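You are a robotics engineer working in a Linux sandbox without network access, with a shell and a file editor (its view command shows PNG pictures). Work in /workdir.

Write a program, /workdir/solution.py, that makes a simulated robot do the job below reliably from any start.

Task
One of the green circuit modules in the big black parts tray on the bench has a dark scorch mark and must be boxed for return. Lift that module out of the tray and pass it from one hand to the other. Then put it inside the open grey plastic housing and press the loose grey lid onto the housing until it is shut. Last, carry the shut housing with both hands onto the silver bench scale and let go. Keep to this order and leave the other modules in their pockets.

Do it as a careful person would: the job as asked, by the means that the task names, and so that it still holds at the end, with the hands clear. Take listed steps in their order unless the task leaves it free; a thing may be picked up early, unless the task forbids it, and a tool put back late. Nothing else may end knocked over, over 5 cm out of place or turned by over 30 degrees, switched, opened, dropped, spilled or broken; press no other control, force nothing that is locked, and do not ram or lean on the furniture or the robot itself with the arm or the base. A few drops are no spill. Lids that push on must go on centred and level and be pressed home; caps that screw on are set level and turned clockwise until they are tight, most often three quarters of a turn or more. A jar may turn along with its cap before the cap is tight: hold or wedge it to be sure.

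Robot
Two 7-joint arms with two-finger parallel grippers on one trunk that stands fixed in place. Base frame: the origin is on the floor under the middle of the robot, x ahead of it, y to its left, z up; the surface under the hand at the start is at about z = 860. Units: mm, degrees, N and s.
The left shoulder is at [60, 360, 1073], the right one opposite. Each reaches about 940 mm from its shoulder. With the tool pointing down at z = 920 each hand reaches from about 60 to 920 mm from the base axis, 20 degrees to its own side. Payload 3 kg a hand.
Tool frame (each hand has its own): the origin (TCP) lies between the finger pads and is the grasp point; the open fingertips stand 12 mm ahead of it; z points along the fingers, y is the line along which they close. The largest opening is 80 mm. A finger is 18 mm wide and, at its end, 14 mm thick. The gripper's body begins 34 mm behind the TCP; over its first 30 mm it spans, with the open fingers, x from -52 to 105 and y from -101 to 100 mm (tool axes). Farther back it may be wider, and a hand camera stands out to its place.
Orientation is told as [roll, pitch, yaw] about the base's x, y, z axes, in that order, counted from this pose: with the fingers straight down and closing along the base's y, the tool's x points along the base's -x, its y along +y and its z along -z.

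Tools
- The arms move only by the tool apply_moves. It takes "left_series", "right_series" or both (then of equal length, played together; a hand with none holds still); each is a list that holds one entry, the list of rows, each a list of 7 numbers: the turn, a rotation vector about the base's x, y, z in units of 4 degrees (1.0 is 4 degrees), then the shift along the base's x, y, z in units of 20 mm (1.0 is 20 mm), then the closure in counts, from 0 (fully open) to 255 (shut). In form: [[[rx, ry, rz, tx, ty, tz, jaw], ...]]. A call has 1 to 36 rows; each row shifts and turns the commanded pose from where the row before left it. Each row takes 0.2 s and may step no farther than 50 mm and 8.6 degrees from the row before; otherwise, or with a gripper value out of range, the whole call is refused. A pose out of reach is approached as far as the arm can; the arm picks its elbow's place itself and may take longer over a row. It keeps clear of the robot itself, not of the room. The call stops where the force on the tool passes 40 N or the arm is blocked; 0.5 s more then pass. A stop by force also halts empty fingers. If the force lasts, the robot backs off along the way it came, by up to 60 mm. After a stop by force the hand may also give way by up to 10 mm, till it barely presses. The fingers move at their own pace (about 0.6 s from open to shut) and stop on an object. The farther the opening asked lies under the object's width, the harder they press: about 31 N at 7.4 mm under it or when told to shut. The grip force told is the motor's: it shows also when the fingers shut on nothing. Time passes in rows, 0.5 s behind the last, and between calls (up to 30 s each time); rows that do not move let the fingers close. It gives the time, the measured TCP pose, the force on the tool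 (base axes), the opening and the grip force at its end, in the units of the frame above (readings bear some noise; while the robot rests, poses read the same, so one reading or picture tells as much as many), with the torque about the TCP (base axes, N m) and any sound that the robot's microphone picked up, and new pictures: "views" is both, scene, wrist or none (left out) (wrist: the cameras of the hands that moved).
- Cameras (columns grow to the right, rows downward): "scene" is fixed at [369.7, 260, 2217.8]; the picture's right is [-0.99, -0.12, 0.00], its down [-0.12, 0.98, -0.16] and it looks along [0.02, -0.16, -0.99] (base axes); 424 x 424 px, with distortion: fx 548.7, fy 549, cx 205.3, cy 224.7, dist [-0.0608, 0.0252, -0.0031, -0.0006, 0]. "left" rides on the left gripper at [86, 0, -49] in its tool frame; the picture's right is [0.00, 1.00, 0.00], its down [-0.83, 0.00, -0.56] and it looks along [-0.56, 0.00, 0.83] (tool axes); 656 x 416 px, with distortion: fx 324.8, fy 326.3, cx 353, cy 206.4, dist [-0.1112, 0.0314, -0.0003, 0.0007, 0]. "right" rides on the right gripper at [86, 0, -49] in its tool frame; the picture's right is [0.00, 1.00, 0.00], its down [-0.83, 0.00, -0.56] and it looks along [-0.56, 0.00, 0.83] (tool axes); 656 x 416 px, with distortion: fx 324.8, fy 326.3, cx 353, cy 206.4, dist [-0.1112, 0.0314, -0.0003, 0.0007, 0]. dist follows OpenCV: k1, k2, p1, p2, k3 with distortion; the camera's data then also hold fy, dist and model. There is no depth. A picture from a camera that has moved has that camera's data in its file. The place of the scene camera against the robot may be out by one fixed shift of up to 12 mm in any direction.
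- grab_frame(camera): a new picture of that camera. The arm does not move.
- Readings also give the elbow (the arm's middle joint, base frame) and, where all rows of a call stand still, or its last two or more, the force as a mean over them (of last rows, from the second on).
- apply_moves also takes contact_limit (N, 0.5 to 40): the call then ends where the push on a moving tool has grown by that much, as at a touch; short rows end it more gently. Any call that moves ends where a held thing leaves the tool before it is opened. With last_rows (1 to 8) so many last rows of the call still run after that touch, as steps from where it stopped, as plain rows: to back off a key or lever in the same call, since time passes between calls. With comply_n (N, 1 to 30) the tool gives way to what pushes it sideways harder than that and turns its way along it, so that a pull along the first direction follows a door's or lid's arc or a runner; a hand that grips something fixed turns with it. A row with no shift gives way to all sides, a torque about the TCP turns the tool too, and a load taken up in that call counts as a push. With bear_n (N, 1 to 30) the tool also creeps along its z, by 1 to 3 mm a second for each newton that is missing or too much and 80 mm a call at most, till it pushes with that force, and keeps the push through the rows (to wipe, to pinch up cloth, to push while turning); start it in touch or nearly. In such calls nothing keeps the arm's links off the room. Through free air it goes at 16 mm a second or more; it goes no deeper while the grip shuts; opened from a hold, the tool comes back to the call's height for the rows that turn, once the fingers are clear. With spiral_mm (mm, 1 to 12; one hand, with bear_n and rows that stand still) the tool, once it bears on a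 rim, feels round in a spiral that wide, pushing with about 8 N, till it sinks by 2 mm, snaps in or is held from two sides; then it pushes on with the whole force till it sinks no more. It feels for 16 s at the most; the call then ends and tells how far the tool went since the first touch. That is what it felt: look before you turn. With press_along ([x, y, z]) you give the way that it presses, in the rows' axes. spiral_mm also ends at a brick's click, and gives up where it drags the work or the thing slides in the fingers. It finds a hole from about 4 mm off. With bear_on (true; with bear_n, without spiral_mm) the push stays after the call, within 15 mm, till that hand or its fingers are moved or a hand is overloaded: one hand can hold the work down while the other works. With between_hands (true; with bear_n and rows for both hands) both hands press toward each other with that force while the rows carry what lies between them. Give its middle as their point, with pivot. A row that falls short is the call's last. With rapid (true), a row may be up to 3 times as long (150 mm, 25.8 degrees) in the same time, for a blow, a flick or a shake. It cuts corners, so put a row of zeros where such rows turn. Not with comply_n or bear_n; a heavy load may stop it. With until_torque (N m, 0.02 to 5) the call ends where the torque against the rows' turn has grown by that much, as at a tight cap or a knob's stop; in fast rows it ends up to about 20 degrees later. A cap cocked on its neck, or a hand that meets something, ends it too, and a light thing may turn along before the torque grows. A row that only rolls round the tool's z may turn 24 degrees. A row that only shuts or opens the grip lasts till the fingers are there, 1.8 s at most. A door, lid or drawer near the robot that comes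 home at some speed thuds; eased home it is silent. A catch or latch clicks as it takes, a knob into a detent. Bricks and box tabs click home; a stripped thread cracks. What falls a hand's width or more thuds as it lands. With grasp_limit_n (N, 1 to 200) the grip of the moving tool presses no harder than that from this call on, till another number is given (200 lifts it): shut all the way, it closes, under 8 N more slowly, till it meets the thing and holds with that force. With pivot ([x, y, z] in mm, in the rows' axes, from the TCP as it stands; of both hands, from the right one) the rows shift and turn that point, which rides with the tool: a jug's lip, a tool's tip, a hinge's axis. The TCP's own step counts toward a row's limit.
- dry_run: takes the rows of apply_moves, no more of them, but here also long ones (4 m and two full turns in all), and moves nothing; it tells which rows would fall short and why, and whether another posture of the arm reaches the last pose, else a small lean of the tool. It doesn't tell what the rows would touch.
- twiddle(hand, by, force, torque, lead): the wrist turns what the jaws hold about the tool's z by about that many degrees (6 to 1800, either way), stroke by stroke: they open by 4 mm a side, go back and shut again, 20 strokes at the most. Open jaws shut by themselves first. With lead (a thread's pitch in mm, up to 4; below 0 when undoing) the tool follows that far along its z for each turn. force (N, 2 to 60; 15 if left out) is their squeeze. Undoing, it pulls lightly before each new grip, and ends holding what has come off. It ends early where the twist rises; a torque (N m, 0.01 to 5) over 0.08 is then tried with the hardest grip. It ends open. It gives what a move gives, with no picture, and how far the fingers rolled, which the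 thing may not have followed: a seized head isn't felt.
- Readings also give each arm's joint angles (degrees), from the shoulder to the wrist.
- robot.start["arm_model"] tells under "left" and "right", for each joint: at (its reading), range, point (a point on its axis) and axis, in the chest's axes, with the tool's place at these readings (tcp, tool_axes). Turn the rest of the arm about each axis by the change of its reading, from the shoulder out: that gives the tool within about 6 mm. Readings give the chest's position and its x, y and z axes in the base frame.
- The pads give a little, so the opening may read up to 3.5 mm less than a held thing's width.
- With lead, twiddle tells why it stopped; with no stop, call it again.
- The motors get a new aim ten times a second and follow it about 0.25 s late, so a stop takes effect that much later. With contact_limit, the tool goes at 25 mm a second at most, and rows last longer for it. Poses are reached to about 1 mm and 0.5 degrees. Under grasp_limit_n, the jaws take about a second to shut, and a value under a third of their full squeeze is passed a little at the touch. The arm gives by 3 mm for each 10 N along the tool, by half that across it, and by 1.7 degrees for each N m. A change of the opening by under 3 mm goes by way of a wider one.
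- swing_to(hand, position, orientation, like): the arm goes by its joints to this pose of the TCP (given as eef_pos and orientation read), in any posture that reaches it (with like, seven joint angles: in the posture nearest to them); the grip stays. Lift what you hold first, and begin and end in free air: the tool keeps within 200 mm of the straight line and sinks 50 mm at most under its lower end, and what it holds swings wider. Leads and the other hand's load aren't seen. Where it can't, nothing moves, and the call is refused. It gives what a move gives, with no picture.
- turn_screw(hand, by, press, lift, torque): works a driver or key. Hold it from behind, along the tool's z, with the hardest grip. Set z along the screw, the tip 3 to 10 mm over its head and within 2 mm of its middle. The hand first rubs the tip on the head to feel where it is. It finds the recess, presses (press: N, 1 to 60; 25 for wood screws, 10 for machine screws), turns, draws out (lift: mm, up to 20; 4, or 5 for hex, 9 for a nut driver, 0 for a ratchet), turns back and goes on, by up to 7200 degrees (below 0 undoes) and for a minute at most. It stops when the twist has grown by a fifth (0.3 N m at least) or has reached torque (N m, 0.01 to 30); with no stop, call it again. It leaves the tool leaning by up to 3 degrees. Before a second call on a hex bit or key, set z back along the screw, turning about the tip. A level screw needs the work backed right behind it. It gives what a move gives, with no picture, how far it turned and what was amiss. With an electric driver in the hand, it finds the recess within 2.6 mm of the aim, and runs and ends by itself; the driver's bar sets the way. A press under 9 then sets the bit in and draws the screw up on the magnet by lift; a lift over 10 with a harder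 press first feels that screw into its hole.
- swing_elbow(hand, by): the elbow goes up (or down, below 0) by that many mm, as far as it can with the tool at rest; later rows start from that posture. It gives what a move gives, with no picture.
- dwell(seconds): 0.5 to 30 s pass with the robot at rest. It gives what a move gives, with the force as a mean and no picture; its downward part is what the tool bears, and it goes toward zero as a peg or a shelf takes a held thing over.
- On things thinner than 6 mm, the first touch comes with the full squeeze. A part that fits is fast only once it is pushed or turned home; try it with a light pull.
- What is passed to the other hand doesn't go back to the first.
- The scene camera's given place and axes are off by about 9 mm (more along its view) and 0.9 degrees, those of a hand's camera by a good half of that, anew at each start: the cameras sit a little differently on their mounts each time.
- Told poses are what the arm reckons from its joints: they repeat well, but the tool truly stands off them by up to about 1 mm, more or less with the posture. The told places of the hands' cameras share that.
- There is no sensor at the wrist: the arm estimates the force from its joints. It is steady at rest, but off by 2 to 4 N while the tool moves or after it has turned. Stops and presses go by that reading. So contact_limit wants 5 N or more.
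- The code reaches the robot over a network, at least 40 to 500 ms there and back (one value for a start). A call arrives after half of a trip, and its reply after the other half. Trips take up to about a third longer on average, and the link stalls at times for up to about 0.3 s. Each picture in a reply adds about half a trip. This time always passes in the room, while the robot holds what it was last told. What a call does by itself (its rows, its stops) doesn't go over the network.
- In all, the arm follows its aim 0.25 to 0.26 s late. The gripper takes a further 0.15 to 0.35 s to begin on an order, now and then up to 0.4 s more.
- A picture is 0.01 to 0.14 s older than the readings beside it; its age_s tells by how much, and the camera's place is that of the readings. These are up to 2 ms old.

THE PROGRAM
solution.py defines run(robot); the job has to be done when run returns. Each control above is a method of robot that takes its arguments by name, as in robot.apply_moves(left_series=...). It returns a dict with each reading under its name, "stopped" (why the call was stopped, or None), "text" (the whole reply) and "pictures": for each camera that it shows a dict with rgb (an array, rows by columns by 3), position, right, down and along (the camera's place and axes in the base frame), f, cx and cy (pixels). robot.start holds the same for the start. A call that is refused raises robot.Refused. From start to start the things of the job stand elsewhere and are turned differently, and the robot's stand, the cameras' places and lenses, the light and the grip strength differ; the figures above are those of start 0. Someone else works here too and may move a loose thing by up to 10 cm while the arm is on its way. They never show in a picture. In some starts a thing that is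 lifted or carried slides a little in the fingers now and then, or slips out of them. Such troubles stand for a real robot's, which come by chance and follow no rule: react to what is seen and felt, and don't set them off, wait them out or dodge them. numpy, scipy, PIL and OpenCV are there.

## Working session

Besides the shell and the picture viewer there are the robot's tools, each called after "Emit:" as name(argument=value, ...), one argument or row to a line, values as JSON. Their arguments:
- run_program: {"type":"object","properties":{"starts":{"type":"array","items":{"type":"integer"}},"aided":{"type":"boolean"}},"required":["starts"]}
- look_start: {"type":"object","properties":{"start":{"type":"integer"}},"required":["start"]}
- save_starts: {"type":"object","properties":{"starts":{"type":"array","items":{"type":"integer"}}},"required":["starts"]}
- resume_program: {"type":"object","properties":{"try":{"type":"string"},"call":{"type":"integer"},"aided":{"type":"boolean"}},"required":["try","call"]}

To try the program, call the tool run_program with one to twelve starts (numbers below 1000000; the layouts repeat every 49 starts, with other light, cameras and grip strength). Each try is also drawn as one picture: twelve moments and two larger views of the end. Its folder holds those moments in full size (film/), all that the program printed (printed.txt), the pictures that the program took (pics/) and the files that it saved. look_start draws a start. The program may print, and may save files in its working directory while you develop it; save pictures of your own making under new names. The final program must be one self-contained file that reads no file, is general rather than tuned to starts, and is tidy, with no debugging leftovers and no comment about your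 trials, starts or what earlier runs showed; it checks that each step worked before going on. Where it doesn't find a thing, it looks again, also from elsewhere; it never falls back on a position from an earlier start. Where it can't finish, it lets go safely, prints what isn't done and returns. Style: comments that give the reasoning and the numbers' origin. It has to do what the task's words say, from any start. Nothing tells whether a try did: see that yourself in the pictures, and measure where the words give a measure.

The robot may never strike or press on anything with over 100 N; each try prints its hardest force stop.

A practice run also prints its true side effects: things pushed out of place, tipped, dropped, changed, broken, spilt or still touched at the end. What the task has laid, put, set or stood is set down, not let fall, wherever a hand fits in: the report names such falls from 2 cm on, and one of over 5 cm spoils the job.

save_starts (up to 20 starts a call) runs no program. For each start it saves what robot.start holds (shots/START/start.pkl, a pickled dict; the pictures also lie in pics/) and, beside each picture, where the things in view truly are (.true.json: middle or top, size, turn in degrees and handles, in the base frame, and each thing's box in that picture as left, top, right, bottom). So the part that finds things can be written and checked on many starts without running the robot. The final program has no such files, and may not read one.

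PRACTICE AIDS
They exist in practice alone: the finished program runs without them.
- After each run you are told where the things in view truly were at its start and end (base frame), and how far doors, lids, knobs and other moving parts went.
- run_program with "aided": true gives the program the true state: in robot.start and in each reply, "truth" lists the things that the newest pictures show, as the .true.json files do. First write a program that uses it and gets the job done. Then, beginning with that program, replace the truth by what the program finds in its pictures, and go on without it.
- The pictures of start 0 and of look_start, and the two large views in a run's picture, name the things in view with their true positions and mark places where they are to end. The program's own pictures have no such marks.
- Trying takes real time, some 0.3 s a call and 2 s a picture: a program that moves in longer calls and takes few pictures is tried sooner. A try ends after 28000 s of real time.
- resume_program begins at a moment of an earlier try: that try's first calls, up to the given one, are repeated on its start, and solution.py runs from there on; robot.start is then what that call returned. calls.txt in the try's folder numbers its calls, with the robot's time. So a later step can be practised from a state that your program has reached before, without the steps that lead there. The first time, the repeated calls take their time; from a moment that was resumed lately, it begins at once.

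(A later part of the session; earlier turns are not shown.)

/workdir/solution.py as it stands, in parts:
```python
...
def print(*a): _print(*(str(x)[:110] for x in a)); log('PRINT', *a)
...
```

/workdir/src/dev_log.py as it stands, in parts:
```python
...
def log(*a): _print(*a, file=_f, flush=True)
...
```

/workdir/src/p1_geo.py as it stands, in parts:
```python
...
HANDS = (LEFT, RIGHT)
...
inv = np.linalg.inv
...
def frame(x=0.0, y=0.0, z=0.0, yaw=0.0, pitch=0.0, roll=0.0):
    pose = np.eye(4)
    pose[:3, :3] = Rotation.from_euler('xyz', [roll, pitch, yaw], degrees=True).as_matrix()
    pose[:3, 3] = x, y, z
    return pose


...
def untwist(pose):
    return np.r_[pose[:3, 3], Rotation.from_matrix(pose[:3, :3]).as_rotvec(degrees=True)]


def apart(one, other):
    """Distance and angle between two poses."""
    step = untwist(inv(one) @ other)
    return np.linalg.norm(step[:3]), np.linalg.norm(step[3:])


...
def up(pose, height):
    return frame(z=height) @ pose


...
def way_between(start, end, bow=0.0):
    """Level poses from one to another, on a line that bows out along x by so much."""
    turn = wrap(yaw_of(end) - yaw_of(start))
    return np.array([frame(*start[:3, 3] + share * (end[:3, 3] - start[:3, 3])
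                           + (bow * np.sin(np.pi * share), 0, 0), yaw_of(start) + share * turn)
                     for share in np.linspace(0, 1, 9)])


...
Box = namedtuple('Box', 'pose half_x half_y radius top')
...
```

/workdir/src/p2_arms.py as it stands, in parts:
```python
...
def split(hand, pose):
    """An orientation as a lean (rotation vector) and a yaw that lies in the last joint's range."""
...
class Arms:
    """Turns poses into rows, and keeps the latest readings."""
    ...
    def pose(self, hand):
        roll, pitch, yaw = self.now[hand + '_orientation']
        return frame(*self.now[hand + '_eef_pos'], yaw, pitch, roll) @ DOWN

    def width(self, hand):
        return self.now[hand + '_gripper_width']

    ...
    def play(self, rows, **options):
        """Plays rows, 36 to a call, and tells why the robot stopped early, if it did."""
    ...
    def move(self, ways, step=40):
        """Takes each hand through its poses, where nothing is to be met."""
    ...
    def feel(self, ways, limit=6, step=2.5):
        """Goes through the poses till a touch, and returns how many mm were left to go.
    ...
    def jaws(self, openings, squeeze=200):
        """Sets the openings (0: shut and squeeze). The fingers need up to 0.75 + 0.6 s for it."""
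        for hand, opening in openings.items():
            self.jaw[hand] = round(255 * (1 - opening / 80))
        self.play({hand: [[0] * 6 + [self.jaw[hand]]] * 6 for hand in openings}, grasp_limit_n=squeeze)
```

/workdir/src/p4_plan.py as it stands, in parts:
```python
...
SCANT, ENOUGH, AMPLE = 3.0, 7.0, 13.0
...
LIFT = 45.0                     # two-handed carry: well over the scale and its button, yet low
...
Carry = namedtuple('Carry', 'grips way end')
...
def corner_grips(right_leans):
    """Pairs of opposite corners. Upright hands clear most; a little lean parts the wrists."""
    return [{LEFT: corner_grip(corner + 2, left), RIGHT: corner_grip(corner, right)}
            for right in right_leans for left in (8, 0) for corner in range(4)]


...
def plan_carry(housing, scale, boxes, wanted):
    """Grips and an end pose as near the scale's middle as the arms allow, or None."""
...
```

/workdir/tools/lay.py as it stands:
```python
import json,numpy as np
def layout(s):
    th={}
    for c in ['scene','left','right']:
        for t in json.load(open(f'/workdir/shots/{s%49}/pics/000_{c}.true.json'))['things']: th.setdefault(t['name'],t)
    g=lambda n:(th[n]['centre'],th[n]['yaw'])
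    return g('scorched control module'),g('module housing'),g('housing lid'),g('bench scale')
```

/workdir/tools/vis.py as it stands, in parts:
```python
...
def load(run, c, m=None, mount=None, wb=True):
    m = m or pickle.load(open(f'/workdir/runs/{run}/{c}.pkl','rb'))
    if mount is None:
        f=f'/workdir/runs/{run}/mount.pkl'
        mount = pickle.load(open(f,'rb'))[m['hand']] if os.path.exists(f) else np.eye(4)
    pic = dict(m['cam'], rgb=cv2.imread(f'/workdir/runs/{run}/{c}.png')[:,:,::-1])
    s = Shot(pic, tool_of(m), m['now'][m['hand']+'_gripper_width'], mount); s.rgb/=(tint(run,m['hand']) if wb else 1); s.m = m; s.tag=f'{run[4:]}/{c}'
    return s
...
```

```bash
cd /workdir && python3 - <<'E'
import pickle,collections,glob
d=pickle.load(open('runs/016_start47/dry.pkl','rb'))
print(type(d),len(d))
it=list(d.items()) if isinstance(d,dict) else d
import re
c=collections.Counter(re.sub(r'[\d.]+','N',str(x[-1]))[:300] for x in it)
for k,v in c.most_common(8): print(v,k)
s=pickle.load(open(sorted(glob.glob('shots/*/start.pkl'))[0],'rb'))
import pprint; pprint.pprint(s['arm_model'],width=200,compact=True)
E
tail -30 runs/016_start47/solution.py
```

```text
<class 'list'> 330
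325 every row is in reach
4 left hand would fall short: row N (row N: the arm would meet the other arm; short by N mm and N degrees; another posture of the arm reaches the last pose)
1 left hand would fall short: row N (row N: the arm would meet the other arm; short by N mm and N degrees; another posture of the arm reaches the last pose)
right hand would fall short: row N, N (row N: the arm would meet the other arm; short by N mm and N degrees; no clear posture reaches the last po
{'left': {'at': [9.89, -5.61, 5.8, 116.05, 0.52, 69.58, 15.52],
          'axis': [[0.0, 0.0, -1.0], [0.1718, 0.9851, 0.0], [0.0963, -0.0168, -0.9952], [0.2701, 0.9628, 0.0099], [-0.903, 0.2497, 0.3496], [0.267, 0.9637, 0.0014], [0.0004, -0.0016, 1.0]],
          'point': [[60.0, 360.0, 0.0], [60.0, 360.0, 0.0], [29.6, 365.3, 314.5], [108.6, 343.1, 322.5], [482.9, 238.6, 265.5], [482.9, 238.6, 265.5], [567.7, 215.3, 158.5]],
          'range': [[-164.0, 164.0], [-99.0, 99.0], [-164.0, 164.0], [6.0, 174.0], [-164.0, 164.0], [-33.0, 179.0], [-209.0, 119.0]],
          'slides': [False, False, False, False, False, False, False],
          'tcp': [567.6, 215.5, 58.5],
          'tool_axes': [[-1.0, -0.0005, 0.0004], [-0.0005, 1.0, 0.0016], [-0.0004, 0.0016, -1.0]]},
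 'right': {'at': [5.84, -15.16, 5.49, 121.66, 1.52, 73.36, 10.68],
           'axis': [[0.0, 0.0, 1.0], [-0.1018, 0.9948, 0.0], [-0.2602, -0.0266, 0.9652], [-0.1932, 0.9809, -0.025], [0.9418, 0.1782, -0.2851], [-0.1858, 0.9826, 0.0004], [0.0013, 0.0006, -1.0]],
           'point': [[60.0, -360.0, 0.0], [60.0, -360.0, 0.0], [-22.2, -368.4, 305.0], [55.8, -352.5, 326.5], [440.2, -277.6, 296.1], [440.2, -277.6, 296.1], [526.8, -261.2, 189.2]],
           'range': [[-164.0, 164.0], [-99.0, 99.0], [-164.0, 164.0], [6.0, 174.0], [-164.0, 164.0], [-33.0, 179.0], [-209.0, 119.0]],
           'slides': [False, False, False, False, False, False, False],
           'tcp': [526.9, -261.1, 89.2],
           'tool_axes': [[-1.0, -0.0006, -0.0013], [-0.0006, 1.0, 0.0006], [0.0013, 0.0006, -1.0]]}}
                return grips[np.argmax(rooms)], way
    return None

import pickle
_f=open('log.txt','w')
def log(*a): print(*a,file=_f,flush=True)
def run(robot):
    A=Arms(robot); PARK = {LEFT: tip(420, 530, 1100), RIGHT: tip(420, -500, 1100)}
    A.move({h:[PARK[h]] for h in HANDS})
    for h in HANDS:
        log(A.now[h+'_joint angles'])
        A.now=robot.swing_to(hand=h,position=list(A.now[h+'_eef_pos']),orientation=list(A.now[h+'_orientation']),like=[-23,-28,0,141,0,68,-23]); log(A.now[h+'_joint angles'],A.now['time'],A.now['stopped'])
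    def dry(ways):
        rows={}
        for h,w in ways.items():
            w=[A.pose(h),*w]; rows[h+'_series']=[[[*(untwist(b@inv(a))[3:]/4).tolist(),*((b[:3,3]-a[:3,3])/20).tolist(),160] for a,b in zip(w,w[1:])]]
        return robot.dry_run(**rows)
    def half(h,a,b):
        p=(np.r_[a[:3,3],split(h,a)]+np.r_[b[:3,3],split(h,b)])/2; return join(p[:3],p[3:])
    rng=np.random.default_rng(0); out=[]
    while len(out)<330:
        H=frame(rng.uniform(290,620),rng.uniform(-100,540),860+rng.choice([0,45]),rng.uniform(0,360))
        l,r=rng.choice([0,8,14]),rng.choice([2,8,16,26]); g={LEFT:corner_grip(2,l),RIGHT:corner_grip(0,r)}
        c=carry_room(g,H,[])
        if c<-20: continue
        ways={}
        for h in HANDS:
            top=up(H,95)@g[h]@frame(25); ways[h]=[half(h,A.pose(h),top),top,up(H,50)@g[h],H@g[h]]
        t=dry(ways)['text']; out.append((H,l,r,float(c),t))
    pickle.dump(out,open('dry.pkl','wb'))
```

```bash
cd /workdir && cat > tools/armgap.py <<'E'
import pickle,glob,re,sys,numpy as np
from scipy.spatial.transform import Rotation as R
S=pickle.load(open(sorted(glob.glob('/workdir/shots/*/start.pkl'))[0],'rb'))['arm_model']
def fk(h,J):
    m=S[h]; P=np.array(m['point']+[m['tcp']],float); A=np.array(m['axis'],float)
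    for i in range(7):
        r=R.from_rotvec(A[i]/np.linalg.norm(A[i])*(J[i]-m['at'][i]),degrees=True)
        P[i+1:]=P[i]+r.apply(P[i+1:]-P[i]); A[i+1:]=r.apply(A[i+1:]) if i<6 else A[i+1:]
    P[:,2]+=1073; ax=(P[7]-P[6])/np.linalg.norm(P[7]-P[6]); j=P[7]-207*ax
    return {'upper':(P[0],P[2]),'elbow':(P[2],P[3]),'fore':(P[3],P[4]),'wrist':(P[4],j),'hand':(j,P[7]-110*ax)},P[7]
def seg(a,b):
    t=np.linspace(0,1,25)[:,None]; p=a[0]+t*(a[1]-a[0]); q=b[0]+t*(b[1]-b[0])
    return np.linalg.norm(p[:,None]-q,axis=-1).min()
if __name__=='__main__':
  out=[]
  for d in sorted(g for a in sys.argv[1:] for g in glob.glob('/workdir/runs/'+a)):
    best=None
    for l in open(d+'/log.txt'):
        if 'carry_over.bear' in l:
            Js=[eval(x) for x in re.findall(r'J(\[.*?\])',l)]
            L,tl=fk('left',Js[0]); Rr,tr=fk('right',Js[1])
            D={(a,b):seg(L[a],Rr[b]) for a in L for b in Rr}; k=sorted(D,key=D.get)
            e=(D[k[0]],d.split('/')[-1],l.split()[0],[(a+'/'+b,int(D[a,b])) for a,b in k[:4]],'BLOCK' if 'blocked' in l else '',Js)
            if best is None or e<best or e[4]: best=e
            if e[4]: break
    if best: out.append(best)
  for e in sorted(out)[:22]: print(*e[1:])
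E
python3 tools/armgap.py '01[4789]_*' | cut -c1-220
```

```text
014_start21 132 [('fore/wrist', 140), ('fore/hand', 140), ('wrist/hand', 161), ('wrist/wrist', 169)]  [[28, -9, -43, 150, -10, 36, -152], [61, 48, 16, 75, -40, 43, 62]]
019_start177 124 [('hand/hand', 152), ('wrist/hand', 154), ('wrist/wrist', 154), ('hand/wrist', 155)]  [[-17, -5, 8, 155, 1, 30, -89], [37, 52, 30, 71, -25, 62, -34]]
018_start124 129 [('hand/hand', 153), ('wrist/hand', 156), ('wrist/wrist', 157), ('hand/wrist', 157)]  [[-8, 16, 42, 126, -16, 43, -61], [13, 2, 21, 140, 0, 36, -41]]
017_start0 130 [('hand/hand', 154), ('wrist/hand', 157), ('wrist/wrist', 157), ('hand/wrist', 157)]  [[-2, 7, 39, 136, -6, 39, -61], [14, -4, 24, 148, 5, 35, -43]]
017_start51 117 [('hand/hand', 158), ('wrist/hand', 162), ('wrist/wrist', 162), ('hand/wrist', 162)]  [[42, -52, -59, 170, -54, 57, -26], [51, 35, 10, 90, -5, 54, -61]]
014_start0 140 [('hand/hand', 161), ('wrist/hand', 162), ('wrist/wrist', 163), ('hand/wrist', 165)] BLOCK [[-5, -11, 22, 155, 7, 36, -91], [163, -48, -102, 120, -56, 60, 12]]
018_start121 117 [('hand/hand', 161), ('wrist/hand', 164), ('wrist/wrist', 165), ('hand/wrist', 165)]  [[36, -68, -70, 167, -66, 73, -47], [52, 44, 19, 76, -14, 60, -37]]
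017_start59 134 [('hand/hand', 165), ('wrist/hand', 167), ('wrist/wrist', 168), ('fore/hand', 170)]  [[17, -10, -28, 159, -10, 30, -103], [42, 40, 24, 92, -18, 45, -8]]
017_start52 116 [('hand/hand', 166), ('hand/wrist', 182), ('wrist/hand', 183), ('wrist/wrist', 183)]  [[-4, -25, 52, 161, 44, 38, -79], [22, -7, 26, 151, 8, 34, -51]]
014_start24 190 [('fore/wrist', 170), ('fore/hand', 170), ('wrist/hand', 179), ('wrist/wrist', 181)]  [[-14, -13, -16, 156, 2, 42, -139], [72, 46, -1, 77, 2, 42, -3]]
017_start55 133 [('hand/hand', 171), ('hand/wrist', 187), ('wrist/hand', 188), ('wrist/wrist', 188)]  [[6, -2, 23, 146, 13, 31, -61], [17, 14, 20, 124, -5, 41, -61]]
019_start113 117 [('hand/hand', 171), ('wrist/hand', 175), ('wrist/wrist', 175), ('fore/hand', 175)]  [[-3, -18, 7, 162, 17, 38, -108], [32, 25, 29, 111, -15, 46, -13]]
017_start4 134 [('wrist/hand', 173), ('fore/hand', 173), ('wrist/wrist', 173), ('fore/wrist', 173)]  [[-4, -5, -11, 154, 14, 32, -108], [46, 52, 20, 67, -17, 62, -33]]
014_start5 170 [('hand/hand', 173), ('wrist/wrist', 181), ('wrist/hand', 181), ('hand/wrist', 183)]  [[17, 14, 21, 124, 4, 43, -100], [20, -9, 21, 154, 6, 34, -10]]
018_start120 129 [('hand/hand', 173), ('hand/wrist', 187), ('wrist/hand', 189), ('wrist/wrist', 189)]  [[-10, -21, 39, 162, 35, 34, -74], [43, 16, 3, 121, 1, 42, -64]]
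019_start178 131 [('fore/hand', 173), ('wrist/hand', 174), ('fore/wrist', 174), ('wrist/wrist', 175)]  [[-51, 4, 36, 138, -4, 38, -131], [41, 55, 29, 67, -29, 49, 12]]
014_start1 151 [('hand/hand', 176), ('hand/wrist', 191), ('wrist/hand', 192), ('wrist/wrist', 193)]  [[-60, 25, 61, 131, -23, 37, -64], [36, 49, 12, 71, -9, 60, -51]]
017_start56 123 [('hand/hand', 178), ('wrist/hand', 189), ('wrist/wrist', 189), ('hand/wrist', 192)]  [[-13, -20, -6, 170, 10, 32, -108], [62, 44, 0, 79, 2, 56, -37]]
018_start112 143 [('hand/hand', 178), ('hand/wrist', 193), ('wrist/hand', 194), ('wrist/wrist', 194)]  [[2, -9, 30, 154, 21, 32, -71], [18, 4, 25, 139, 0, 36, -52]]
018_start114 168 [('fore/wrist', 178), ('fore/hand', 178), ('wrist/hand', 182), ('wrist/wrist', 186)]  [[-12, -2, -9, 150, 8, 38, -146], [44, 49, 28, 80, -33, 42, 23]]
014_start36 136 [('fore/hand', 179), ('fore/wrist', 179), ('wrist/hand', 181), ('wrist/wrist', 191)]  [[5, 4, -34, 143, 4, 33, -149], [82, 68, -33, 50, 38, 44, -11]]
019_start111 117 [('hand/hand', 179), ('hand/wrist', 193), ('wrist/hand', 195), ('wrist/wrist', 195)]  [[-2, -3, 33, 147, 17, 35, -89], [14, 2, 28, 142, 0, 35, -31]]
```

```bash
cd /workdir && cat > /tmp/a.py <<'E'
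import sys; sys.path.insert(0,'/workdir/tools')
from armgap import *
for Js in ([[-27,-2,-6,144,5,45,-154],[75,57,-9,61,6,37,6]],[[-24, -10, -1, 153, 7, 42, -142],[71, 41, -5, 89, 9, 24, -8]],[[-5, -11, 22, 155, 7, 36, -91], [163, -48, -102, 120, -56, 60, 12]]):
    L,tl=fk('left',Js[0]); Rr,tr=fk('right',Js[1]); print(tl.round(),tr.round())
    D={(a,b):seg(L[a],Rr[b]) for a in L for b in Rr}; print([(k,int(D[k])) for k in sorted(D,key=D.get)[:6]])
    print({k:np.round(v[1]).tolist() for k,v in L.items()}); print({k:np.round(v[1]).tolist() for k,v in Rr.items()})
E
python3 /tmp/a.py; ls runs/019_start180/film; sed -n '/^15[0-9] /,$p' runs/019_start180/log.txt | cut -c1-300
```

```text
[429. 590. 924.] [365. 440. 924.]
[(('fore', 'wrist'), 187), (('fore', 'hand'), 187), (('wrist', 'hand'), 201), (('wrist', 'wrist'), 210), (('hand', 'hand'), 226), (('upper', 'fore'), 245)]
{'upper': [50.0, 355.0, 1389.0], 'elbow': [119.0, 400.0, 1392.0], 'fore': [373.0, 563.0, 1140.0], 'wrist': [443.0, 615.0, 1129.0], 'hand': [436.0, 604.0, 1033.0]}
{'upper': [129.0, -104.0, 1245.0], 'elbow': [153.0, -64.0, 1177.0], 'fore': [295.0, 287.0, 1072.0], 'wrist': [324.0, 360.0, 1110.0], 'hand': [343.0, 398.0, 1023.0]}
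[421. 518. 928.] [372. 363. 928.]
[(('fore', 'hand'), 211), (('wrist', 'hand'), 211), (('fore', 'wrist'), 213), (('wrist', 'wrist'), 221), (('hand', 'hand'), 224), (('hand', 'wrist'), 274)]
{'upper': [10.0, 338.0, 1384.0], 'elbow': [83.0, 372.0, 1399.0], 'fore': [353.0, 497.0, 1141.0], 'wrist': [429.0, 541.0, 1134.0], 'hand': [425.0, 530.0, 1037.0]}
{'upper': [127.0, -164.0, 1311.0], 'elbow': [154.0, -108.0, 1258.0], 'fore': [299.0, 209.0, 1075.0], 'wrist': [339.0, 277.0, 1114.0], 'hand': [354.0, 317.0, 1027.0]}
[444. 250. 924.] [392. 101. 930.]
[(('hand', 'hand'), 161), (('wrist', 'hand'), 162), (('wrist', 'wrist'), 163), (('hand', 'wrist'), 165), (('fore', 'hand'), 174), (('fore', 'wrist'), 175)]
{'upper': [-0.0, 355.0, 1383.0], 'elbow': [77.0, 331.0, 1398.0], 'fore': [360.0, 266.0, 1132.0], 'wrist': [446.0, 249.0, 1131.0], 'hand': [445.0, 250.0, 1034.0]}
{'upper': [285.0, -429.0, 1284.0], 'elbow': [319.0, -355.0, 1272.0], 'fore': [390.0, 6.0, 1133.0], 'wrist': [390.0, 94.0, 1136.0], 'hand': [391.0, 97.0, 1039.0]}
00_0s.png
01_16s.png
02_55s.png
03_89s.png
04_112s.png
05_139s.png
06_181s.png
07_216s.png
08_273s.png
09_321s.png
10_399s.png
11_457s.png
150 t410 weigh.carry_over.travel.park.move 2 l [420, 531, 1112] F[1, -1, 1] w53.7 J[-39, -29, 12, 141, 6, 68, -31]  
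151 t415 weigh.carry_over.travel.move 24 r [401, 419, 980] F[1, 0, 4] w54.1 J[48, 54, 29, 62, -22, 42, -6]  
152 t420 weigh.carry_over.move 17 l [419, 622, 991] F[1, 1, 1] w53.7 J[-28, -9, -10, 140, 5, 54, -140]  
153 PIC left weigh.carry_over  
154 PIC right weigh.carry_over  
    track shut housing q0.63 err [ 0.4 -1.6  0.5] yaw -0.2 tilt 1.0/1 moved [ 0.1 -0.   0.6  0.1 -0.4 -0.3]
155 t423 weigh.carry_over.move 6 l [416, 597, 951] F[0, 0, 2] w53.7 J[-27, -7, -9, 145, 6, 47, -140] r [406, 440, 949] F[1, -1, -1] w54.1 J[52, 64, 28, 50, -22, 46, -8]  
156 t428 weigh.carry_over.feel 21 l [416, 597, 899] F[0, 1, 0] w53.7 J[-26, 0, -9, 147, 9, 40, -142] r [407, 440, 898] F[-1, 0, 2] w54.1 J[53, 68, 26, 49, -23, 42, -8]  
157 t432 weigh.carry_over.jaws 6 l [416, 600, 900] F[2, 7, 0] w26.5 J[-26, 0, -9, 146, 9, 40, -142] r [408, 439, 898] F[-3, -8, 3] w23.5 J[53, 68, 26, 50, -23, 42, -8]  
158 t434 weigh.carry_over.bear 6 l [417, 600, 945] F[1, 8, -2] w26.2 J[-26, -6, -9, 145, 6, 47, -140] r [408, 438, 941] F[-3, -7, 0] w22.4 J[52, 64, 27, 50, -22, 45, -8]  
159 t437 weigh.carry_over.bear 8 l [423, 609, 926] F[4, 8, -1] w25.5 J[-26, -1, -10, 143, 5, 46, -154] r [374, 454, 922] F[-4, -9, 0] w21.1 J[60, 64, 19, 50, -25, 43, 14]  
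160 PIC left weigh.carry_over.scale_is_under  | module ([398.0, 532.0, 923.0], 18.0, 2) | housing ([399.0, 534.0, 923.0], -159.0, 2) | lid ([399.0, 533.0, 941.0], 21.0, 2) 
161 PIC right weigh.carry_over.scale_is_under  | lid ([399.0, 534.0, 941.0], 21.0, 2) 
    scale_is_under scale q0.58 err [ 0.8 -1.3  0.1] yaw -0.2 tilt 0.3/0 moved [ 0.1  0.2 -0.2  0.1  0.1 -0.2]
162 t441 weigh.carry_over.bear 9 l [424, 609, 899] F[4, 11, -1] w25.5 J[-26, 2, -10, 144, 6, 42, -155] r [374, 454, 898] F[-5, -10, 5] w20.7 J[60, 66, 18, 50, -25, 41, 14]  
163 t443 weigh.carry_over.jaws 6 l [423, 606, 898] F[1, 0, -1] w54.4 J[-26, 2, -10, 144, 6, 42, -155] r [374, 456, 897] F[-1, 0, 2] w54.1 J[60, 67, 18, 49, -25, 41, 14]  
164 t446 weigh.carry_over.move 8 l [422, 606, 958] F[1, 1, 0] w54.4 J[-26, -6, -10, 142, 4, 51, -153] r [373, 456, 956] F[-2, 1, 0] w54.1 J[60, 62, 19, 49, -24, 46, 13]  
165 t451 weigh.carry_over.move 24 l [421, 528, 1111] F[3, -3, -2] w54.4 J[-41, -29, 14, 141, 7, 68, -31] r [419, -499, 1113] F[-2, 2, 3] w54.1 J[-8, -31, -11, 143, -6, 68, -16]  
166 t454 weigh.is_on_scale.locate.look_at.jaws 6 l [420, 529, 1111] F[3, -3, -2] w79.9 J[-41, -29, 14, 141, 7, 68, -31]  
167 t455 weigh.is_on_scale.locate.look_at.travel.move 2 l [404, 530, 1056] F[3, -3, -2] w79.9 J[-42, -24, 16, 143, 2, 68, -28]  
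168 PIC left weigh.is_on_scale.locate.look_at  | module ([398.0, 535.0, 897.0], 20.0, 0) | housing ([399.0, 537.0, 897.0], -158.0, 0) | lid ([399.0, 537.0, 914.0], 22.0, 0) 
    spot shut housing 1 q0.65 err [ 0.9 -1.2 -0.6] yaw 0.1 tilt 0.3/0 cpu 0
169 PIC left weigh.is_on_scale.scale_is_under  
    scale_is_under scale q0.62 err [ 0.2 -1.3  0.2] yaw -0.1 tilt 0.2/0 moved [-0.4  0.2 -0.  -0.1 -0.1 -0.1]
170 t457 weigh.move 2 l [420, 530, 1112] F[3, -4, -2] w79.9 J[-41, -29, 14, 140, 7, 68, -32] r [421, -500, 1113] F[-2, 2, 3] w54.1 J[-8, -31, -11, 142, -6, 68, -16]  
cpu 66.278924157
```

```bash
cd /workdir && cat tools/plansim.py; cat build.sh; python3 - <<'E'
import pickle,numpy as np
m=pickle.load(open('/workdir/runs/019_start180/c128.pkl','rb'))
np.set_printoptions(precision=2,suppress=True)
for k,v in m['at'].items(): print(k,v[:3,3],np.degrees(np.arctan2(v[1,0],v[0,0])))
print(m['now']['left_orientation'],m['now']['right_orientation'])
print([ (t['name'],t['centre']) for t in pickle.load(open('/workdir/runs/019_start180/'+sorted(f for f in __import__('os').listdir('/workdir/runs/019_start180') if f.endswith('pkl'))[0],'rb'))['truth']])
E
```

```text
import sys,time; sys.path.insert(0,'/workdir/tools')
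exec(''.join(open(f'/workdir/src/{n}.py').read() for n in ('p1_geo','p2_arms','p3_sight','p4_plan','p5_job')))
from lay import layout
class R: start={}
def sim(s,seed,tape=False,mover=None):
    rng=np.random.default_rng(seed*100+s)
    (m,_),(h,hy),(l,ly),(sc,sy)=layout(s)
    j=Job(R); j.edge=l[0]-150+rng.uniform(-2,2); j.steps=['module','lid','carry']
    j.at={'housing':frame(h[0],h[1],860,hy),'scale':frame(sc[0],sc[1],860,sy),'lid':frame(l[0],l[1],918,ly)}
    j.fixed={'tray':Box(frame(m[0]-97+300,m[1]+160+rng.uniform(0,19)-400,860),285,385,15,965),'tester':Box(frame(l[0]+157-18+150,l[1]+560-7+130,860),150,130,0,933),
      'stand':Box(frame(l[0],l[1],860,ly),0,20,58,908)}
    out=f'{s}:'; t=time.time()
    def room_():
        nonlocal out
        for _ in range(3):
            p=j.slide_needed()
            if not p: return
            d=untwist(inv(p[1][0])@p[1][-1]); out+=f' [{j.steps[0]} slide {np.linalg.norm(d[:3]):.0f}/{d[5]:.0f}]'
            j.at[j.case]=p[1][-1]@frame(*rng.normal(0,1,2),0,rng.normal(0,.7))
        raise Setback('3 slides')
    def shove(name):
        nonlocal out
        for _ in range(200):
            a,r=rng.uniform(0,2*np.pi),rng.uniform(50,100); P=frame(r*np.cos(a),r*np.sin(a))@j.at[name]@frame(yaw=rng.uniform(-15,15))
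            pts=outline(*(SCALE[:2] if name=='scale' else HOUSING[:2]),5.)
            if clearance(P,pts,j.boxes(name).values())>5 and carry(P,pts)[:,0].min()>j.edge+5: j.at[name]=P; out+=f' ({name} moved {r:.0f})'; return
    try:
        room_()
        if mover=='housing': shove('housing'); room_()
        j.steps.pop(0); room_()
        j.at['shut housing']=j.at['housing']@frame(*5+rng.normal(0,1.5,2),0,rng.normal(0,1)); j.steps.pop(0)
        if tape: j.fixed['stand']=Box(frame(l[0]-20,l[1],860),0,0,58,908)
        if mover=='scale': shove('scale')
        if mover=='shut': shove('shut housing')
        room_()
        H,S,b=j.at['shut housing'],j.at['scale'],j.boxes('shut housing')
        c=plan_carry(H,S,b,ENOUGH) or plan_carry(H,S,b,SCANT)
        if not c: raise Setback('NO CARRY')
        out+=f" leans {[round(180-tilt_of(c.grips[k])) for k in HANDS]} off {np.round((inv(S)@c.end)[:2,3])} room {carry_room(c.grips,H,b.values()):.0f}"
        ok=True
    except Setback as e: out+=' FAIL '+j.steps[0]+' '+str(e); ok=False
    return ok,out+f' t{time.time()-t:.0f}',j
if __name__=='__main__':
    seed=int(sys.argv[1]); tape='tape' in sys.argv; mover=([a for a in sys.argv[2:] if a in('housing','scale','shut')] or [None])[0]
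    for s in range(49):
        ok,out,_=sim(s,seed,tape,mover)
        if not ok or 'v' in sys.argv or 'carry slide' in out: print(out,flush=True)
#!/bin/bash
# build.sh [dev_*.py ...]: solution.py = the parts, plus the named hooks
cd /workdir/src; cat p1_geo.py p2_arms.py p3_sight.py p4_plan.py p5_job.py "$@" > ../solution.py; python3 -m py_compile ../solution.py && wc -l ../solution.py
housing [396.62 159.08 859.63] 45.959263179261335
lid [398.02 161.1  900.25] 45.3321351498972
scale [398.41 532.2  860.28] 37.962999022451335
module [397.15 155.27 865.19] 42.50034853071044
shut housing [398.36 160.5  858.98] 46.14832629056913
[0.2, -8.2, -88.8] [-0.1, -25.8, 91.1]
[('scorched control module', [631.0, 220.0, 924.0]), ('module housing', [418.0, 141.0, 879.0]), ('bench scale', [397.0, 533.0, 869.0]), ('yellow lot label', [549.0, 245.0, 906.0]), ('control module', [631.0, -260.0, 924.0]), ('green test button', [645.0, 467.0, 921.0]), ('housing lid', [450.0, -130.0, 913.0]), ('bench scale tare button', [493.0, 498.0, 879.0]), ('duct tape', [430.0, -130.0, 884.0]), ('control module', [733.0, -260.0, 924.0])]
```

```bash
cd /workdir && cat > /tmp/probe.py <<'E'

_f=open('log.txt','w')
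def log(*a): print(*a,file=_f,flush=True)
np.set_printoptions(precision=1,suppress=True)
def run(robot):
    A=Arms(robot)
    H=frame(398.4,160.5,859,46.1); S=frame(398.4,532.2,860.3,38)
    boxes={'tray':Box(frame(539+300,379-400,860),285,385,15,965),'tester':Box(frame(606+150,429+130,860),150,130,0,933),'stand':Box(frame(450,-130,860),0,20,58,908),'scale':Box(S,70,95,15,881)}
    plan=plan_carry(H,S,boxes,ENOUGH)
    log([apart(A.pose(h),up(H,95)@plan.grips[h]@frame(25)) for h in HANDS], untwist(plan.end),[untwist(p)[[0,1,5]] for p in plan.way])
    def dry(poses,nudge=0):
        rows={}
        for h in HANDS:
            w=[A.pose(h),*(p@plan.grips[h]@frame(-nudge) for p in poses)]
            rows[h+'_series']=[[[*(untwist(b@inv(a))[3:]/4).tolist(),*((b[:3,3]-a[:3,3])/20).tolist(),160] for a,b in zip(w,w[1:])]]
        return robot.dry_run(**rows)['text']
    way=[H,*plan.way,plan.end]
    for n in (0,3,6,10): log(n,dry(way,n))
    def tools(*poses): return {hand: [pose @ plan.grips[hand] for pose in poses] for hand in HANDS}
    A.move(tools(up(H,50)),step=15); A.feel(tools(up(H,42),H)); A.jaws({h:0 for h in HANDS},squeeze=12)
    for n in (0,3,6,10): log(n,dry(way[1:],n))
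    A.play(A.rows(tools(H,plan.way[0]),8))
    for a,b in zip(plan.way,plan.way[1:]):
        s=A.play(A.rows(tools(a,b),16)); log(s,[(A.now[h+'_eef_pos'],A.now[h+'_joint angles'],A.width(h)) for h in HANDS])
        if s: break
    log(A.now['text'])
    for n in (0,3): log(n,dry([b,plan.way[-1],plan.end],n))
E
cat src/p1_geo.py src/p2_arms.py src/p3_sight.py src/p4_plan.py /tmp/probe.py > solution.py
```

```text
(no output)
```

Emit:
resume_program(
  try="019_start180",
  call=126,
  aided=true,
)

```text
start 180: the program crashed; ended at 356 s after 0 calls; force stops 0; side effects: none; picture: runs/020_start180/film.png
truly, at the start (base frame, mm): scorched control module middle [631.0, 220.0, 924.0], turned 0.0 degrees; module housing middle [418.0, 141.0, 879.0], turned -93.0 degrees; bench scale middle [397.0, 533.0, 869.0], turned 37.0 degrees; bench scale tare button middle [493.0, 498.0, 879.0], slid to -0.0 (shut 0.0, open 2.0); control module middle [631.0, -101.0, 924.0], turned 0.0 degrees; green test button middle [645.0, 467.0, 921.0], slid to -0.0 (shut 0.0, open 4.0); tester power switch middle [645.0, 625.0, 927.0], turned to 0.0 degrees (shut 0.0, open 90.0); housing lid middle [450.0, -130.0, 913.0], turned -90.0 degrees; control module middle [734.0, 60.0, 924.0], turned 0.0 degrees; control module middle [631.0, -260.0, 924.0], turned 0.0 degrees; duct tape middle [430.0, -130.0, 884.0], turned -90.0 degrees; yellow lot label middle [549.0, 245.0, 906.0], turned -90.0 degrees; control module middle [838.0, -101.0, 924.0], turned 0.0 degrees; control module middle [733.0, -260.0, 924.0], turned 0.0 degrees; tester lid middle [796.0, 545.0, 963.0], turned to 0.0 degrees (shut 0.0, open 100.0); sprung test probes middle [784.0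, 545.0, 935.0], slid to -0.0 (shut 0.0, open 5.0)
truly, at the end (base frame, mm): scorched control module middle [397.0, 162.0, 879.0], turned 42.0 degrees; module housing middle [396.0, 161.0, 879.0], turned -134.0 degrees; bench scale middle [397.0, 533.0, 869.0], turned 37.0 degrees; housing lid middle [396.0, 161.0, 896.0], turned 46.0 degrees; yellow lot label middle [549.0, 245.0, 906.0], turned -90.0 degrees; duct tape middle [430.0, -130.0, 884.0], turned -90.0 degrees; control module middle [631.0, -101.0, 924.0], turned 0.0 degrees; bench scale tare button middle [493.0, 498.0, 879.0], slid to -0.0 (shut 0.0, open 2.0); right bench drawer middle [412.0, -120.0, 693.0], slid to 0.0 (shut 0.0, open 220.0); control module middle [734.0, 60.0, 924.0], turned 0.0 degrees; green test button middle [645.0, 467.0, 921.0], slid to -0.0 (shut 0.0, open 4.0); control module middle [631.0, -260.0, 924.0], turned 0.0 degrees; bench parts tray middle [837.0, -20.0, 912.0], turned 0.0 degrees; tester power switch middle [645.0, 625.0, 927.0], turned to 0.0 degrees (shut 0.0, open 90.0)
truly, parts that move: bench scale tare button slides from 0 (shut) to 2 (open) mm: -0 at the start, -0 to -0 on the way, -0 at the end; green test button slides from 0 (shut) to 4 (open) mm: -0 at the start, -0 to -0 on the way, -0 at the end; tester power switch turns from 0 (shut) to 90 (open) degrees: 0 at the start, 0 to 0 on the way, 0 at the end; tester lid turns from 0 (shut) to 100 (open) degrees: 0 at the start, 0 to 0 on the way, 0 at the end; sprung test probes slides from 0 (shut) to 5 (open) mm: -0 at the start, -0 to -0 on the way, -0 at the end; right bench drawer slides from 0 (shut) to 220 (open) mm: 0 at the start, 0 to 0 on the way, 0 at the end
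Traceback (most recent call last):
  File "solution.py", line 923, in run
    log([apart(A.pose(h),up(H,95)@plan.grips[h]@frame(25)) for h in HANDS], untwist(plan.end),[untwist(p)[[0,1,5]] for p in plan.way])
                                  ^^^^^^^^^^
AttributeError: 'NoneType' object has no attribute 'grips'
```

```bash
cd /workdir && python3 - <<'E'
s=open('/tmp/probe.py').read()
s=s.replace("    plan=plan_carry(H,S,boxes,ENOUGH)\n","""    g=min(corner_grips([26]),key=lambda g:sum(sum(apart(A.pose(h),up(H,95)@g[h]@frame(25))) for h in HANDS))
    E=frame(398.4,532.2,878.3,16.1); plan=Carry(g,way_between(up(H,LIFT),up(E,LIFT-18)),E)
""")
open('/tmp/probe.py','w').write(s)
E
cat src/p1_geo.py src/p2_arms.py src/p3_sight.py src/p4_plan.py /tmp/probe.py > solution.py
```

```text
(no output)
```

Emit:
resume_program(
  try="019_start180",
  call=126,
  aided=true,
)

```text
start 180: the program ran to its end; ended at 393 s after 22 calls; force stops 0; side effects: housing is still touched; picture: runs/021_start180/film.png
truly, at the start (base frame, mm): scorched control module middle [631.0, 220.0, 924.0], turned 0.0 degrees; module housing middle [418.0, 141.0, 879.0], turned -93.0 degrees; bench scale middle [397.0, 533.0, 869.0], turned 37.0 degrees; bench scale tare button middle [493.0, 498.0, 879.0], slid to -0.0 (shut 0.0, open 2.0); control module middle [631.0, -101.0, 924.0], turned 0.0 degrees; green test button middle [645.0, 467.0, 921.0], slid to -0.0 (shut 0.0, open 4.0); tester power switch middle [645.0, 625.0, 927.0], turned to 0.0 degrees (shut 0.0, open 90.0); housing lid middle [450.0, -130.0, 913.0], turned -90.0 degrees; control module middle [734.0, 60.0, 924.0], turned 0.0 degrees; control module middle [631.0, -260.0, 924.0],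 turned 0.0 degrees; duct tape middle [430.0, -130.0, 884.0], turned -90.0 degrees; yellow lot label middle [549.0, 245.0, 906.0], turned -90.0 degrees; control module middle [838.0, -101.0, 924.0], turned 0.0 degrees; control module middle [733.0, -260.0, 924.0], turned 0.0 degrees; tester lid middle [796.0, 545.0, 963.0], turned to 0.0 degrees (shut 0.0, open 100.0); sprung test probes middle [784.0, 545.0, 935.0], slid to -0.0 (shut 0.0, open 5.0)
truly, at the end (base frame, mm): scorched control module middle [399.0, 509.0, 923.0], turned 15.0 degrees; module housing middle [398.0, 508.0, 923.0], turned -162.0 degrees; bench scale middle [397.0, 533.0, 869.0], turned 37.0 degrees; housing lid middle [398.0, 508.0, 940.0], turned 18.0 degrees; bench scale tare button middle [493.0, 498.0, 879.0], slid to -0.0 (shut 0.0, open 2.0); tester power switch middle [645.0, 625.0, 927.0], turned to 0.0 degrees (shut 0.0, open 90.0); green test button middle [645.0, 467.0, 921.0], slid to -0.0 (shut 0.0, open 4.0); yellow lot label middle [549.0, 245.0, 906.0], turned -90.0 degrees; middle bench drawer middle [412.0, 840.0, 693.0], slid to 0.0 (shut 0.0, open 220.0); sprung test probes middle [784.0, 545.0, 935.0], slid to -0.0 (shut 0.0, open 5.0); tester lid middle [796.0, 545.0, 963.0], turned to 0.0 degrees (shut 0.0, open 100.0)
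truly, parts that move: bench scale tare button slides from 0 (shut) to 2 (open) mm: -0 at the start, -0 to -0 on the way, -0 at the end; green test button slides from 0 (shut) to 4 (open) mm: -0 at the start, -0 to -0 on the way, -0 at the end; tester power switch turns from 0 (shut) to 90 (open) degrees: 0 at the start, 0 to 0 on the way, 0 at the end; tester lid turns from 0 (shut) to 100 (open) degrees: 0 at the start, 0 to 0 on the way, 0 at the end; sprung test probes slides from 0 (shut) to 5 (open) mm: -0 at the start, -0 to -0 on the way, -0 at the end; right bench drawer slides from 0 (shut) to 220 (open) mm: 0 at the start, 0 to 0 on the way, 0 at the end; middle bench drawer slides from 0 (shut) to 220 (open) mm: 0 at the start, 0 to 0 on the way, 0 at the end
```

```bash
cd /workdir && cat runs/021_start180/log.txt | cut -c1-400
```

```text
[(np.float64(0.8714112840128021), np.float64(0.3092506934785695)), (np.float64(0.8836508204966111), np.float64(0.2236067750451324))] [398.4 532.2 878.3   0.    0.   16.1] [array([398.4, 160.5,  46.1]), array([398.4, 207. ,  42.4]), array([398.4, 253.4,  38.6]), array([398.4, 299.9,  34.9]), array([398.4, 346.4,  31.1]), array([398.4, 392.8,  27.4]), array([398.4, 439.3,  23.6]), array([398.4, 485.
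0 every row is in reach
3 every row is in reach
6 every row is in reach
10 every row is in reach
0 every row is in reach
3 every row is in reach
6 every row is in reach
10 every row is in reach
None [([392.4, 286.5, 922.7], [-8.9, -22.0, 22.3, 165.3, 26.7, 37.3, -101.8], 26.2), ([405.4, 124.0, 922.3], [34.8, 15.3, 20.5, 130.5, 33.8, 15.9, -65.0], 20.1)]
None [([397.3, 333.3, 922.6], [-12.2, -21.3, 16.6, 165.1, 22.6, 38.2, -110.9], 25.8), ([399.0, 170.2, 921.9], [43.0, 19.5, 15.4, 124.9, 26.0, 14.7, -50.9], 19.7)]
None [([403.0, 379.4, 923.0], [-15.7, -19.3, 11.5, 163.3, 18.1, 39.2, -119.4], 25.8), ([393.5, 216.1, 921.2], [51.3, 24.0, 9.5, 118.2, 19.7, 14.8, -38.5], 19.4)]
None [([408.0, 426.1, 923.6], [-19.0, -16.7, 6.8, 160.8, 13.7, 40.2, -126.9], 25.5), ([388.1, 263.6, 921.0], [58.8, 29.0, 4.1, 110.2, 15.2, 16.1, -27.6], 19.0)]
None [([413.2, 472.1, 923.7], [-21.7, -13.3, 2.6, 157.4, 10.0, 40.8, -134.4], 25.2), ([382.4, 311.0, 920.9], [65.6, 34.8, -1.1, 100.3, 11.3, 19.9, -17.4], 18.7)]
None [([417.7, 517.9, 923.6], [-23.9, -9.4, -1.4, 153.0, 7.5, 42.2, -142.3], 25.2), ([376.0, 358.6, 920.9], [70.6, 41.5, -5.0, 89.1, 9.0, 23.9, -8.4], 18.0)]
None [([423.0, 563.2, 924.4], [-25.9, -5.4, -4.6, 148.2, 5.5, 43.4, -149.7], 25.2), ([370.5, 407.2, 921.3], [75.3, 50.1, -9.8, 74.1, 9.6, 31.0, -1.3], 17.7)]
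stopped in row 5 (left hand): the arm was blocked (arm near the other arm); the commanded pose is now the measured one [([425.6, 583.4, 924.1], [-26.6, -3.6, -5.8, 146.0, 5.0, 43.7, -153.0], 23.8), ([367.4, 427.0, 919.8], [76.1, 54.5, -10.8, 66.3, 8.7, 34.9, 2.5], 16.0)]
time: 392.1
left_eef_pos: [425.6, 583.4, 924.1]
left_orientation: [0.2, -7.1, -116.8]
left_contact_force: [0.0, 3.2, -1.4]
left_ft_torque: [0.1, -0.1, -0.04]
left_gripper_width: 23.8
left_grip_force: 4.9
left_joint angles: [-26.6, -3.6, -5.8, 146.0, 5.0, 43.7, -153.0]
left_elbow: [111.8, 395.1, 1392.9]
right_eef_pos: [367.4, 427.0, 919.8]
right_orientation: [-0.2, -25.3, 63.2]
right_contact_force: [-2.4, -4.3, -2.4]
right_ft_torque: [-0.05, -0.3, 0.01]
right_gripper_width: 16.0
right_grip_force: 3.6
right_joint angles: [76.1, 54.5, -10.8, 66.3, 8.7, 34.9, 2.5]
right_elbow: [148.1, -68.2, 1191.0]
left joints allow a turn about the tool's z of: [50.0, -10.0]
right joints allow a turn about the tool's z of: [0.0, -230.0]
chest position: [0.3, 0.4, 1073.0]
chest axes: [[1.0, 0.0, -0.0002], [0.0, 1.0, -0.0003], [0.0002, 0.0003, 1.0]]
stops so far: 1
stopped in row 5 (left hand): the arm was blocked (arm near the other arm); the commanded pose is now the measured one
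0 every row is in reach
3 every row is in reach
```

```bash
cd /workdir && tail -8 runs/021_start180/calls.txt; cat > /tmp/probe.py <<'E'

_f=open('log.txt','w')
def log(*a): print(*a,file=_f,flush=True)
np.set_printoptions(precision=1,suppress=True)
def run(robot):
    A=Arms(robot); A.jaw={h:255 for h in HANDS}
    for h in HANDS:
        for name,d in (('+x',(1,0,0)),('-x',(-1,0,0)),('+y',(0,1,0)),('-y',(0,-1,0)),('+z',(0,0,1)),('-z',(0,0,-1))):
            log(h,name,robot.dry_run(**{h+'_series':[[[0,0,0,*(np.array(d)*0.15).tolist(),255]]*30]})['text'][:260])
    for name,d in (('+x',(1,0,0)),('-x',(-1,0,0)),('+y',(0,1,0)),('-y',(0,-1,0)),('+z',(0,0,1)),('-z',(0,0,-1))):
        log('both',name,robot.dry_run(**{h+'_series':[[[0,0,0,*(np.array(d)*0.15).tolist(),255]]*30] for h in HANDS})['text'][:260])
    for d in ((0,2,0),(0,2,0),(0,0,-1),(0,-2,0)):
        s=A.play({h:[[0,0,0,*(np.array(d)/20).tolist(),255]]*8 for h in HANDS}); log(d,s,[(A.now[h+'_eef_pos'],A.now[h+'_contact_force'],A.width(h)) for h in HANDS])
E
cat src/p1_geo.py src/p2_arms.py src/p3_sight.py src/p4_plan.py /tmp/probe.py > solution.py
```

```text
141 381.1 s apply_moves
142 383.8 s apply_moves
143 385.8 s apply_moves
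144 387.8 s apply_moves
145 390.4 s apply_moves
146 392.1 s apply_moves
147 392.4 s dry_run
148 392.6 s dry_run
```

View /workdir/runs/021_start180/film.png

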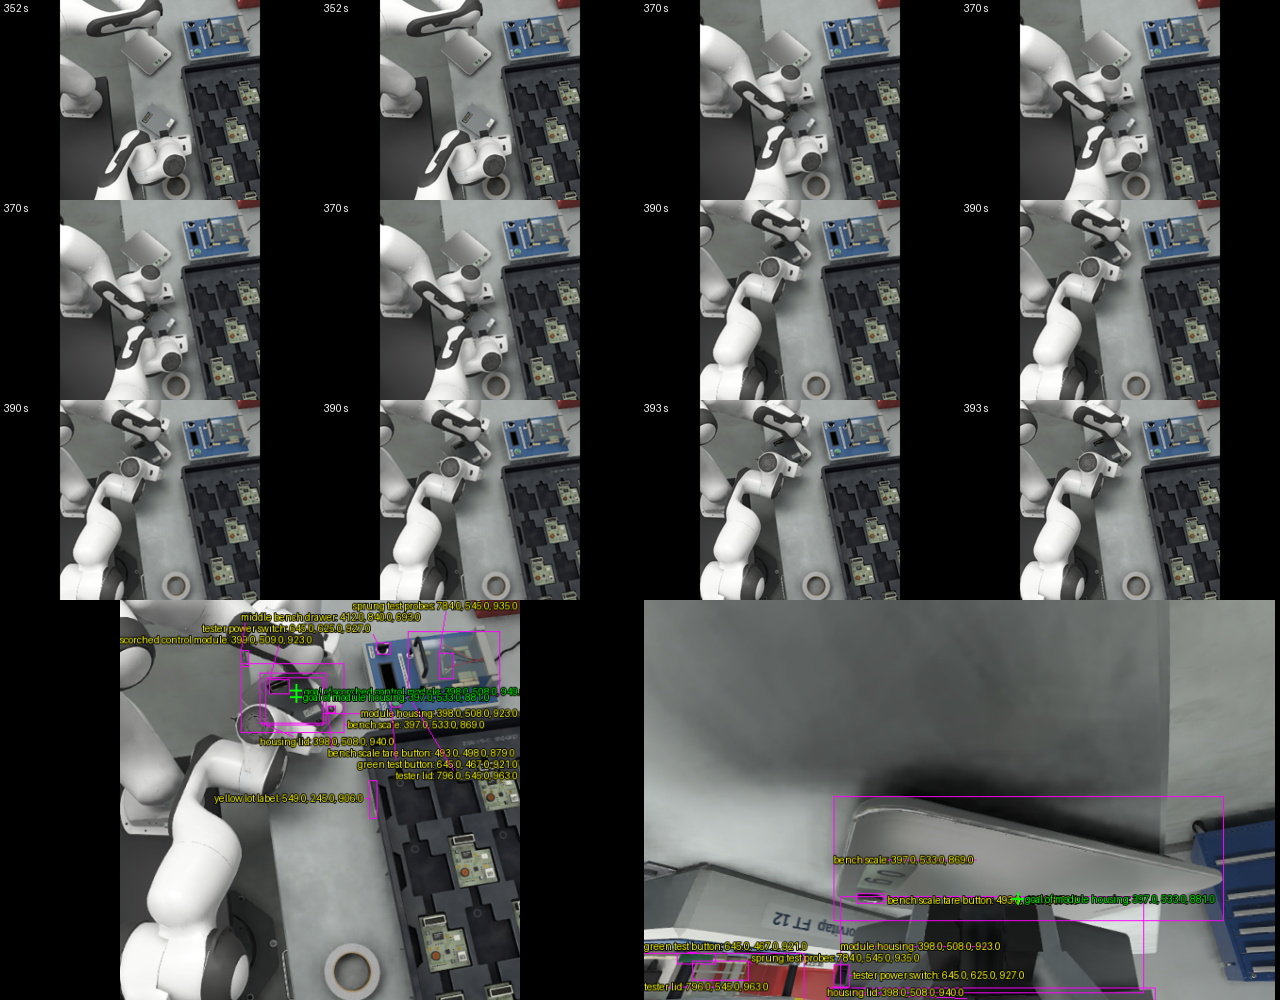

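Emit:
resume_program(
  try="021_start180",
  call=146,
  aided=true,
)

```text
start 180: the program ran to its end; ended at 403 s after 22 calls; force stops 0; side effects: housing is still touched; housing/cap is still touched; picture: runs/022_start180/film.png
truly, at the start (base frame, mm): scorched control module middle [631.0, 220.0, 924.0], turned 0.0 degrees; module housing middle [418.0, 141.0, 879.0], turned -93.0 degrees; bench scale middle [397.0, 533.0, 869.0], turned 37.0 degrees; bench scale tare button middle [493.0, 498.0, 879.0], slid to -0.0 (shut 0.0, open 2.0); control module middle [631.0, -101.0, 924.0], turned 0.0 degrees; green test button middle [645.0, 467.0, 921.0], slid to -0.0 (shut 0.0, open 4.0); tester power switch middle [645.0, 625.0, 927.0], turned to 0.0 degrees (shut 0.0, open 90.0); housing lid middle [450.0, -130.0, 913.0], turned -90.0 degrees; control module middle [734.0, 60.0, 924.0], turned 0.0 degrees; control module middle [631.0, -260.0, 924.0], turned 0.0 degrees; duct tape middle [430.0, -130.0, 884.0], turned -90.0 degrees; yellow lot label middle [549.0, 245.0, 906.0], turned -90.0 degrees; control module middle [838.0, -101.0, 924.0], turned 0.0 degrees; control module middle [733.0, -260.0, 924.0], turned 0.0 degrees; tester lid middle [796.0, 545.0, 963.0], turned to 0.0 degrees (shut 0.0, open 100.0); sprung test probes middle [784.0, 545.0, 935.0], slid to -0.0 (shut 0.0, open 5.0)
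truly, at the end (base frame, mm): scorched control module middle [398.0, 518.0, 911.0], turned 15.0 degrees; module housing middle [398.0, 518.0, 910.0], turned -162.0 degrees; bench scale middle [397.0, 533.0, 869.0], turned 37.0 degrees; housing lid middle [397.0, 516.0, 928.0], turned 18.0 degrees; bench scale tare button middle [493.0, 498.0, 879.0], slid to -0.0 (shut 0.0, open 2.0); tester power switch middle [645.0, 625.0, 927.0], turned to 0.0 degrees (shut 0.0, open 90.0); green test button middle [645.0, 467.0, 921.0], slid to -0.0 (shut 0.0, open 4.0); yellow lot label middle [549.0, 245.0, 906.0], turned -90.0 degrees; middle bench drawer middle [412.0, 840.0, 693.0], slid to 0.0 (shut 0.0, open 220.0); sprung test probes middle [784.0, 545.0, 935.0], slid to -0.0 (shut 0.0, open 5.0); tester lid middle [796.0, 545.0, 963.0], turned to 0.0 degrees (shut 0.0, open 100.0)
truly, parts that move: bench scale tare button slides from 0 (shut) to 2 (open) mm: -0 at the start, -0 to -0 on the way, -0 at the end; green test button slides from 0 (shut) to 4 (open) mm: -0 at the start, -0 to -0 on the way, -0 at the end; tester power switch turns from 0 (shut) to 90 (open) degrees: 0 at the start, 0 to 0 on the way, 0 at the end; tester lid turns from 0 (shut) to 100 (open) degrees: 0 at the start, 0 to 0 on the way, 0 at the end; sprung test probes slides from 0 (shut) to 5 (open) mm: -0 at the start, -0 to -0 on the way, -0 at the end; right bench drawer slides from 0 (shut) to 220 (open) mm: 0 at the start, 0 to 0 on the way, 0 at the end; middle bench drawer slides from 0 (shut) to 220 (open) mm: 0 at the start, 0 to 0 on the way, 0 at the end
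```

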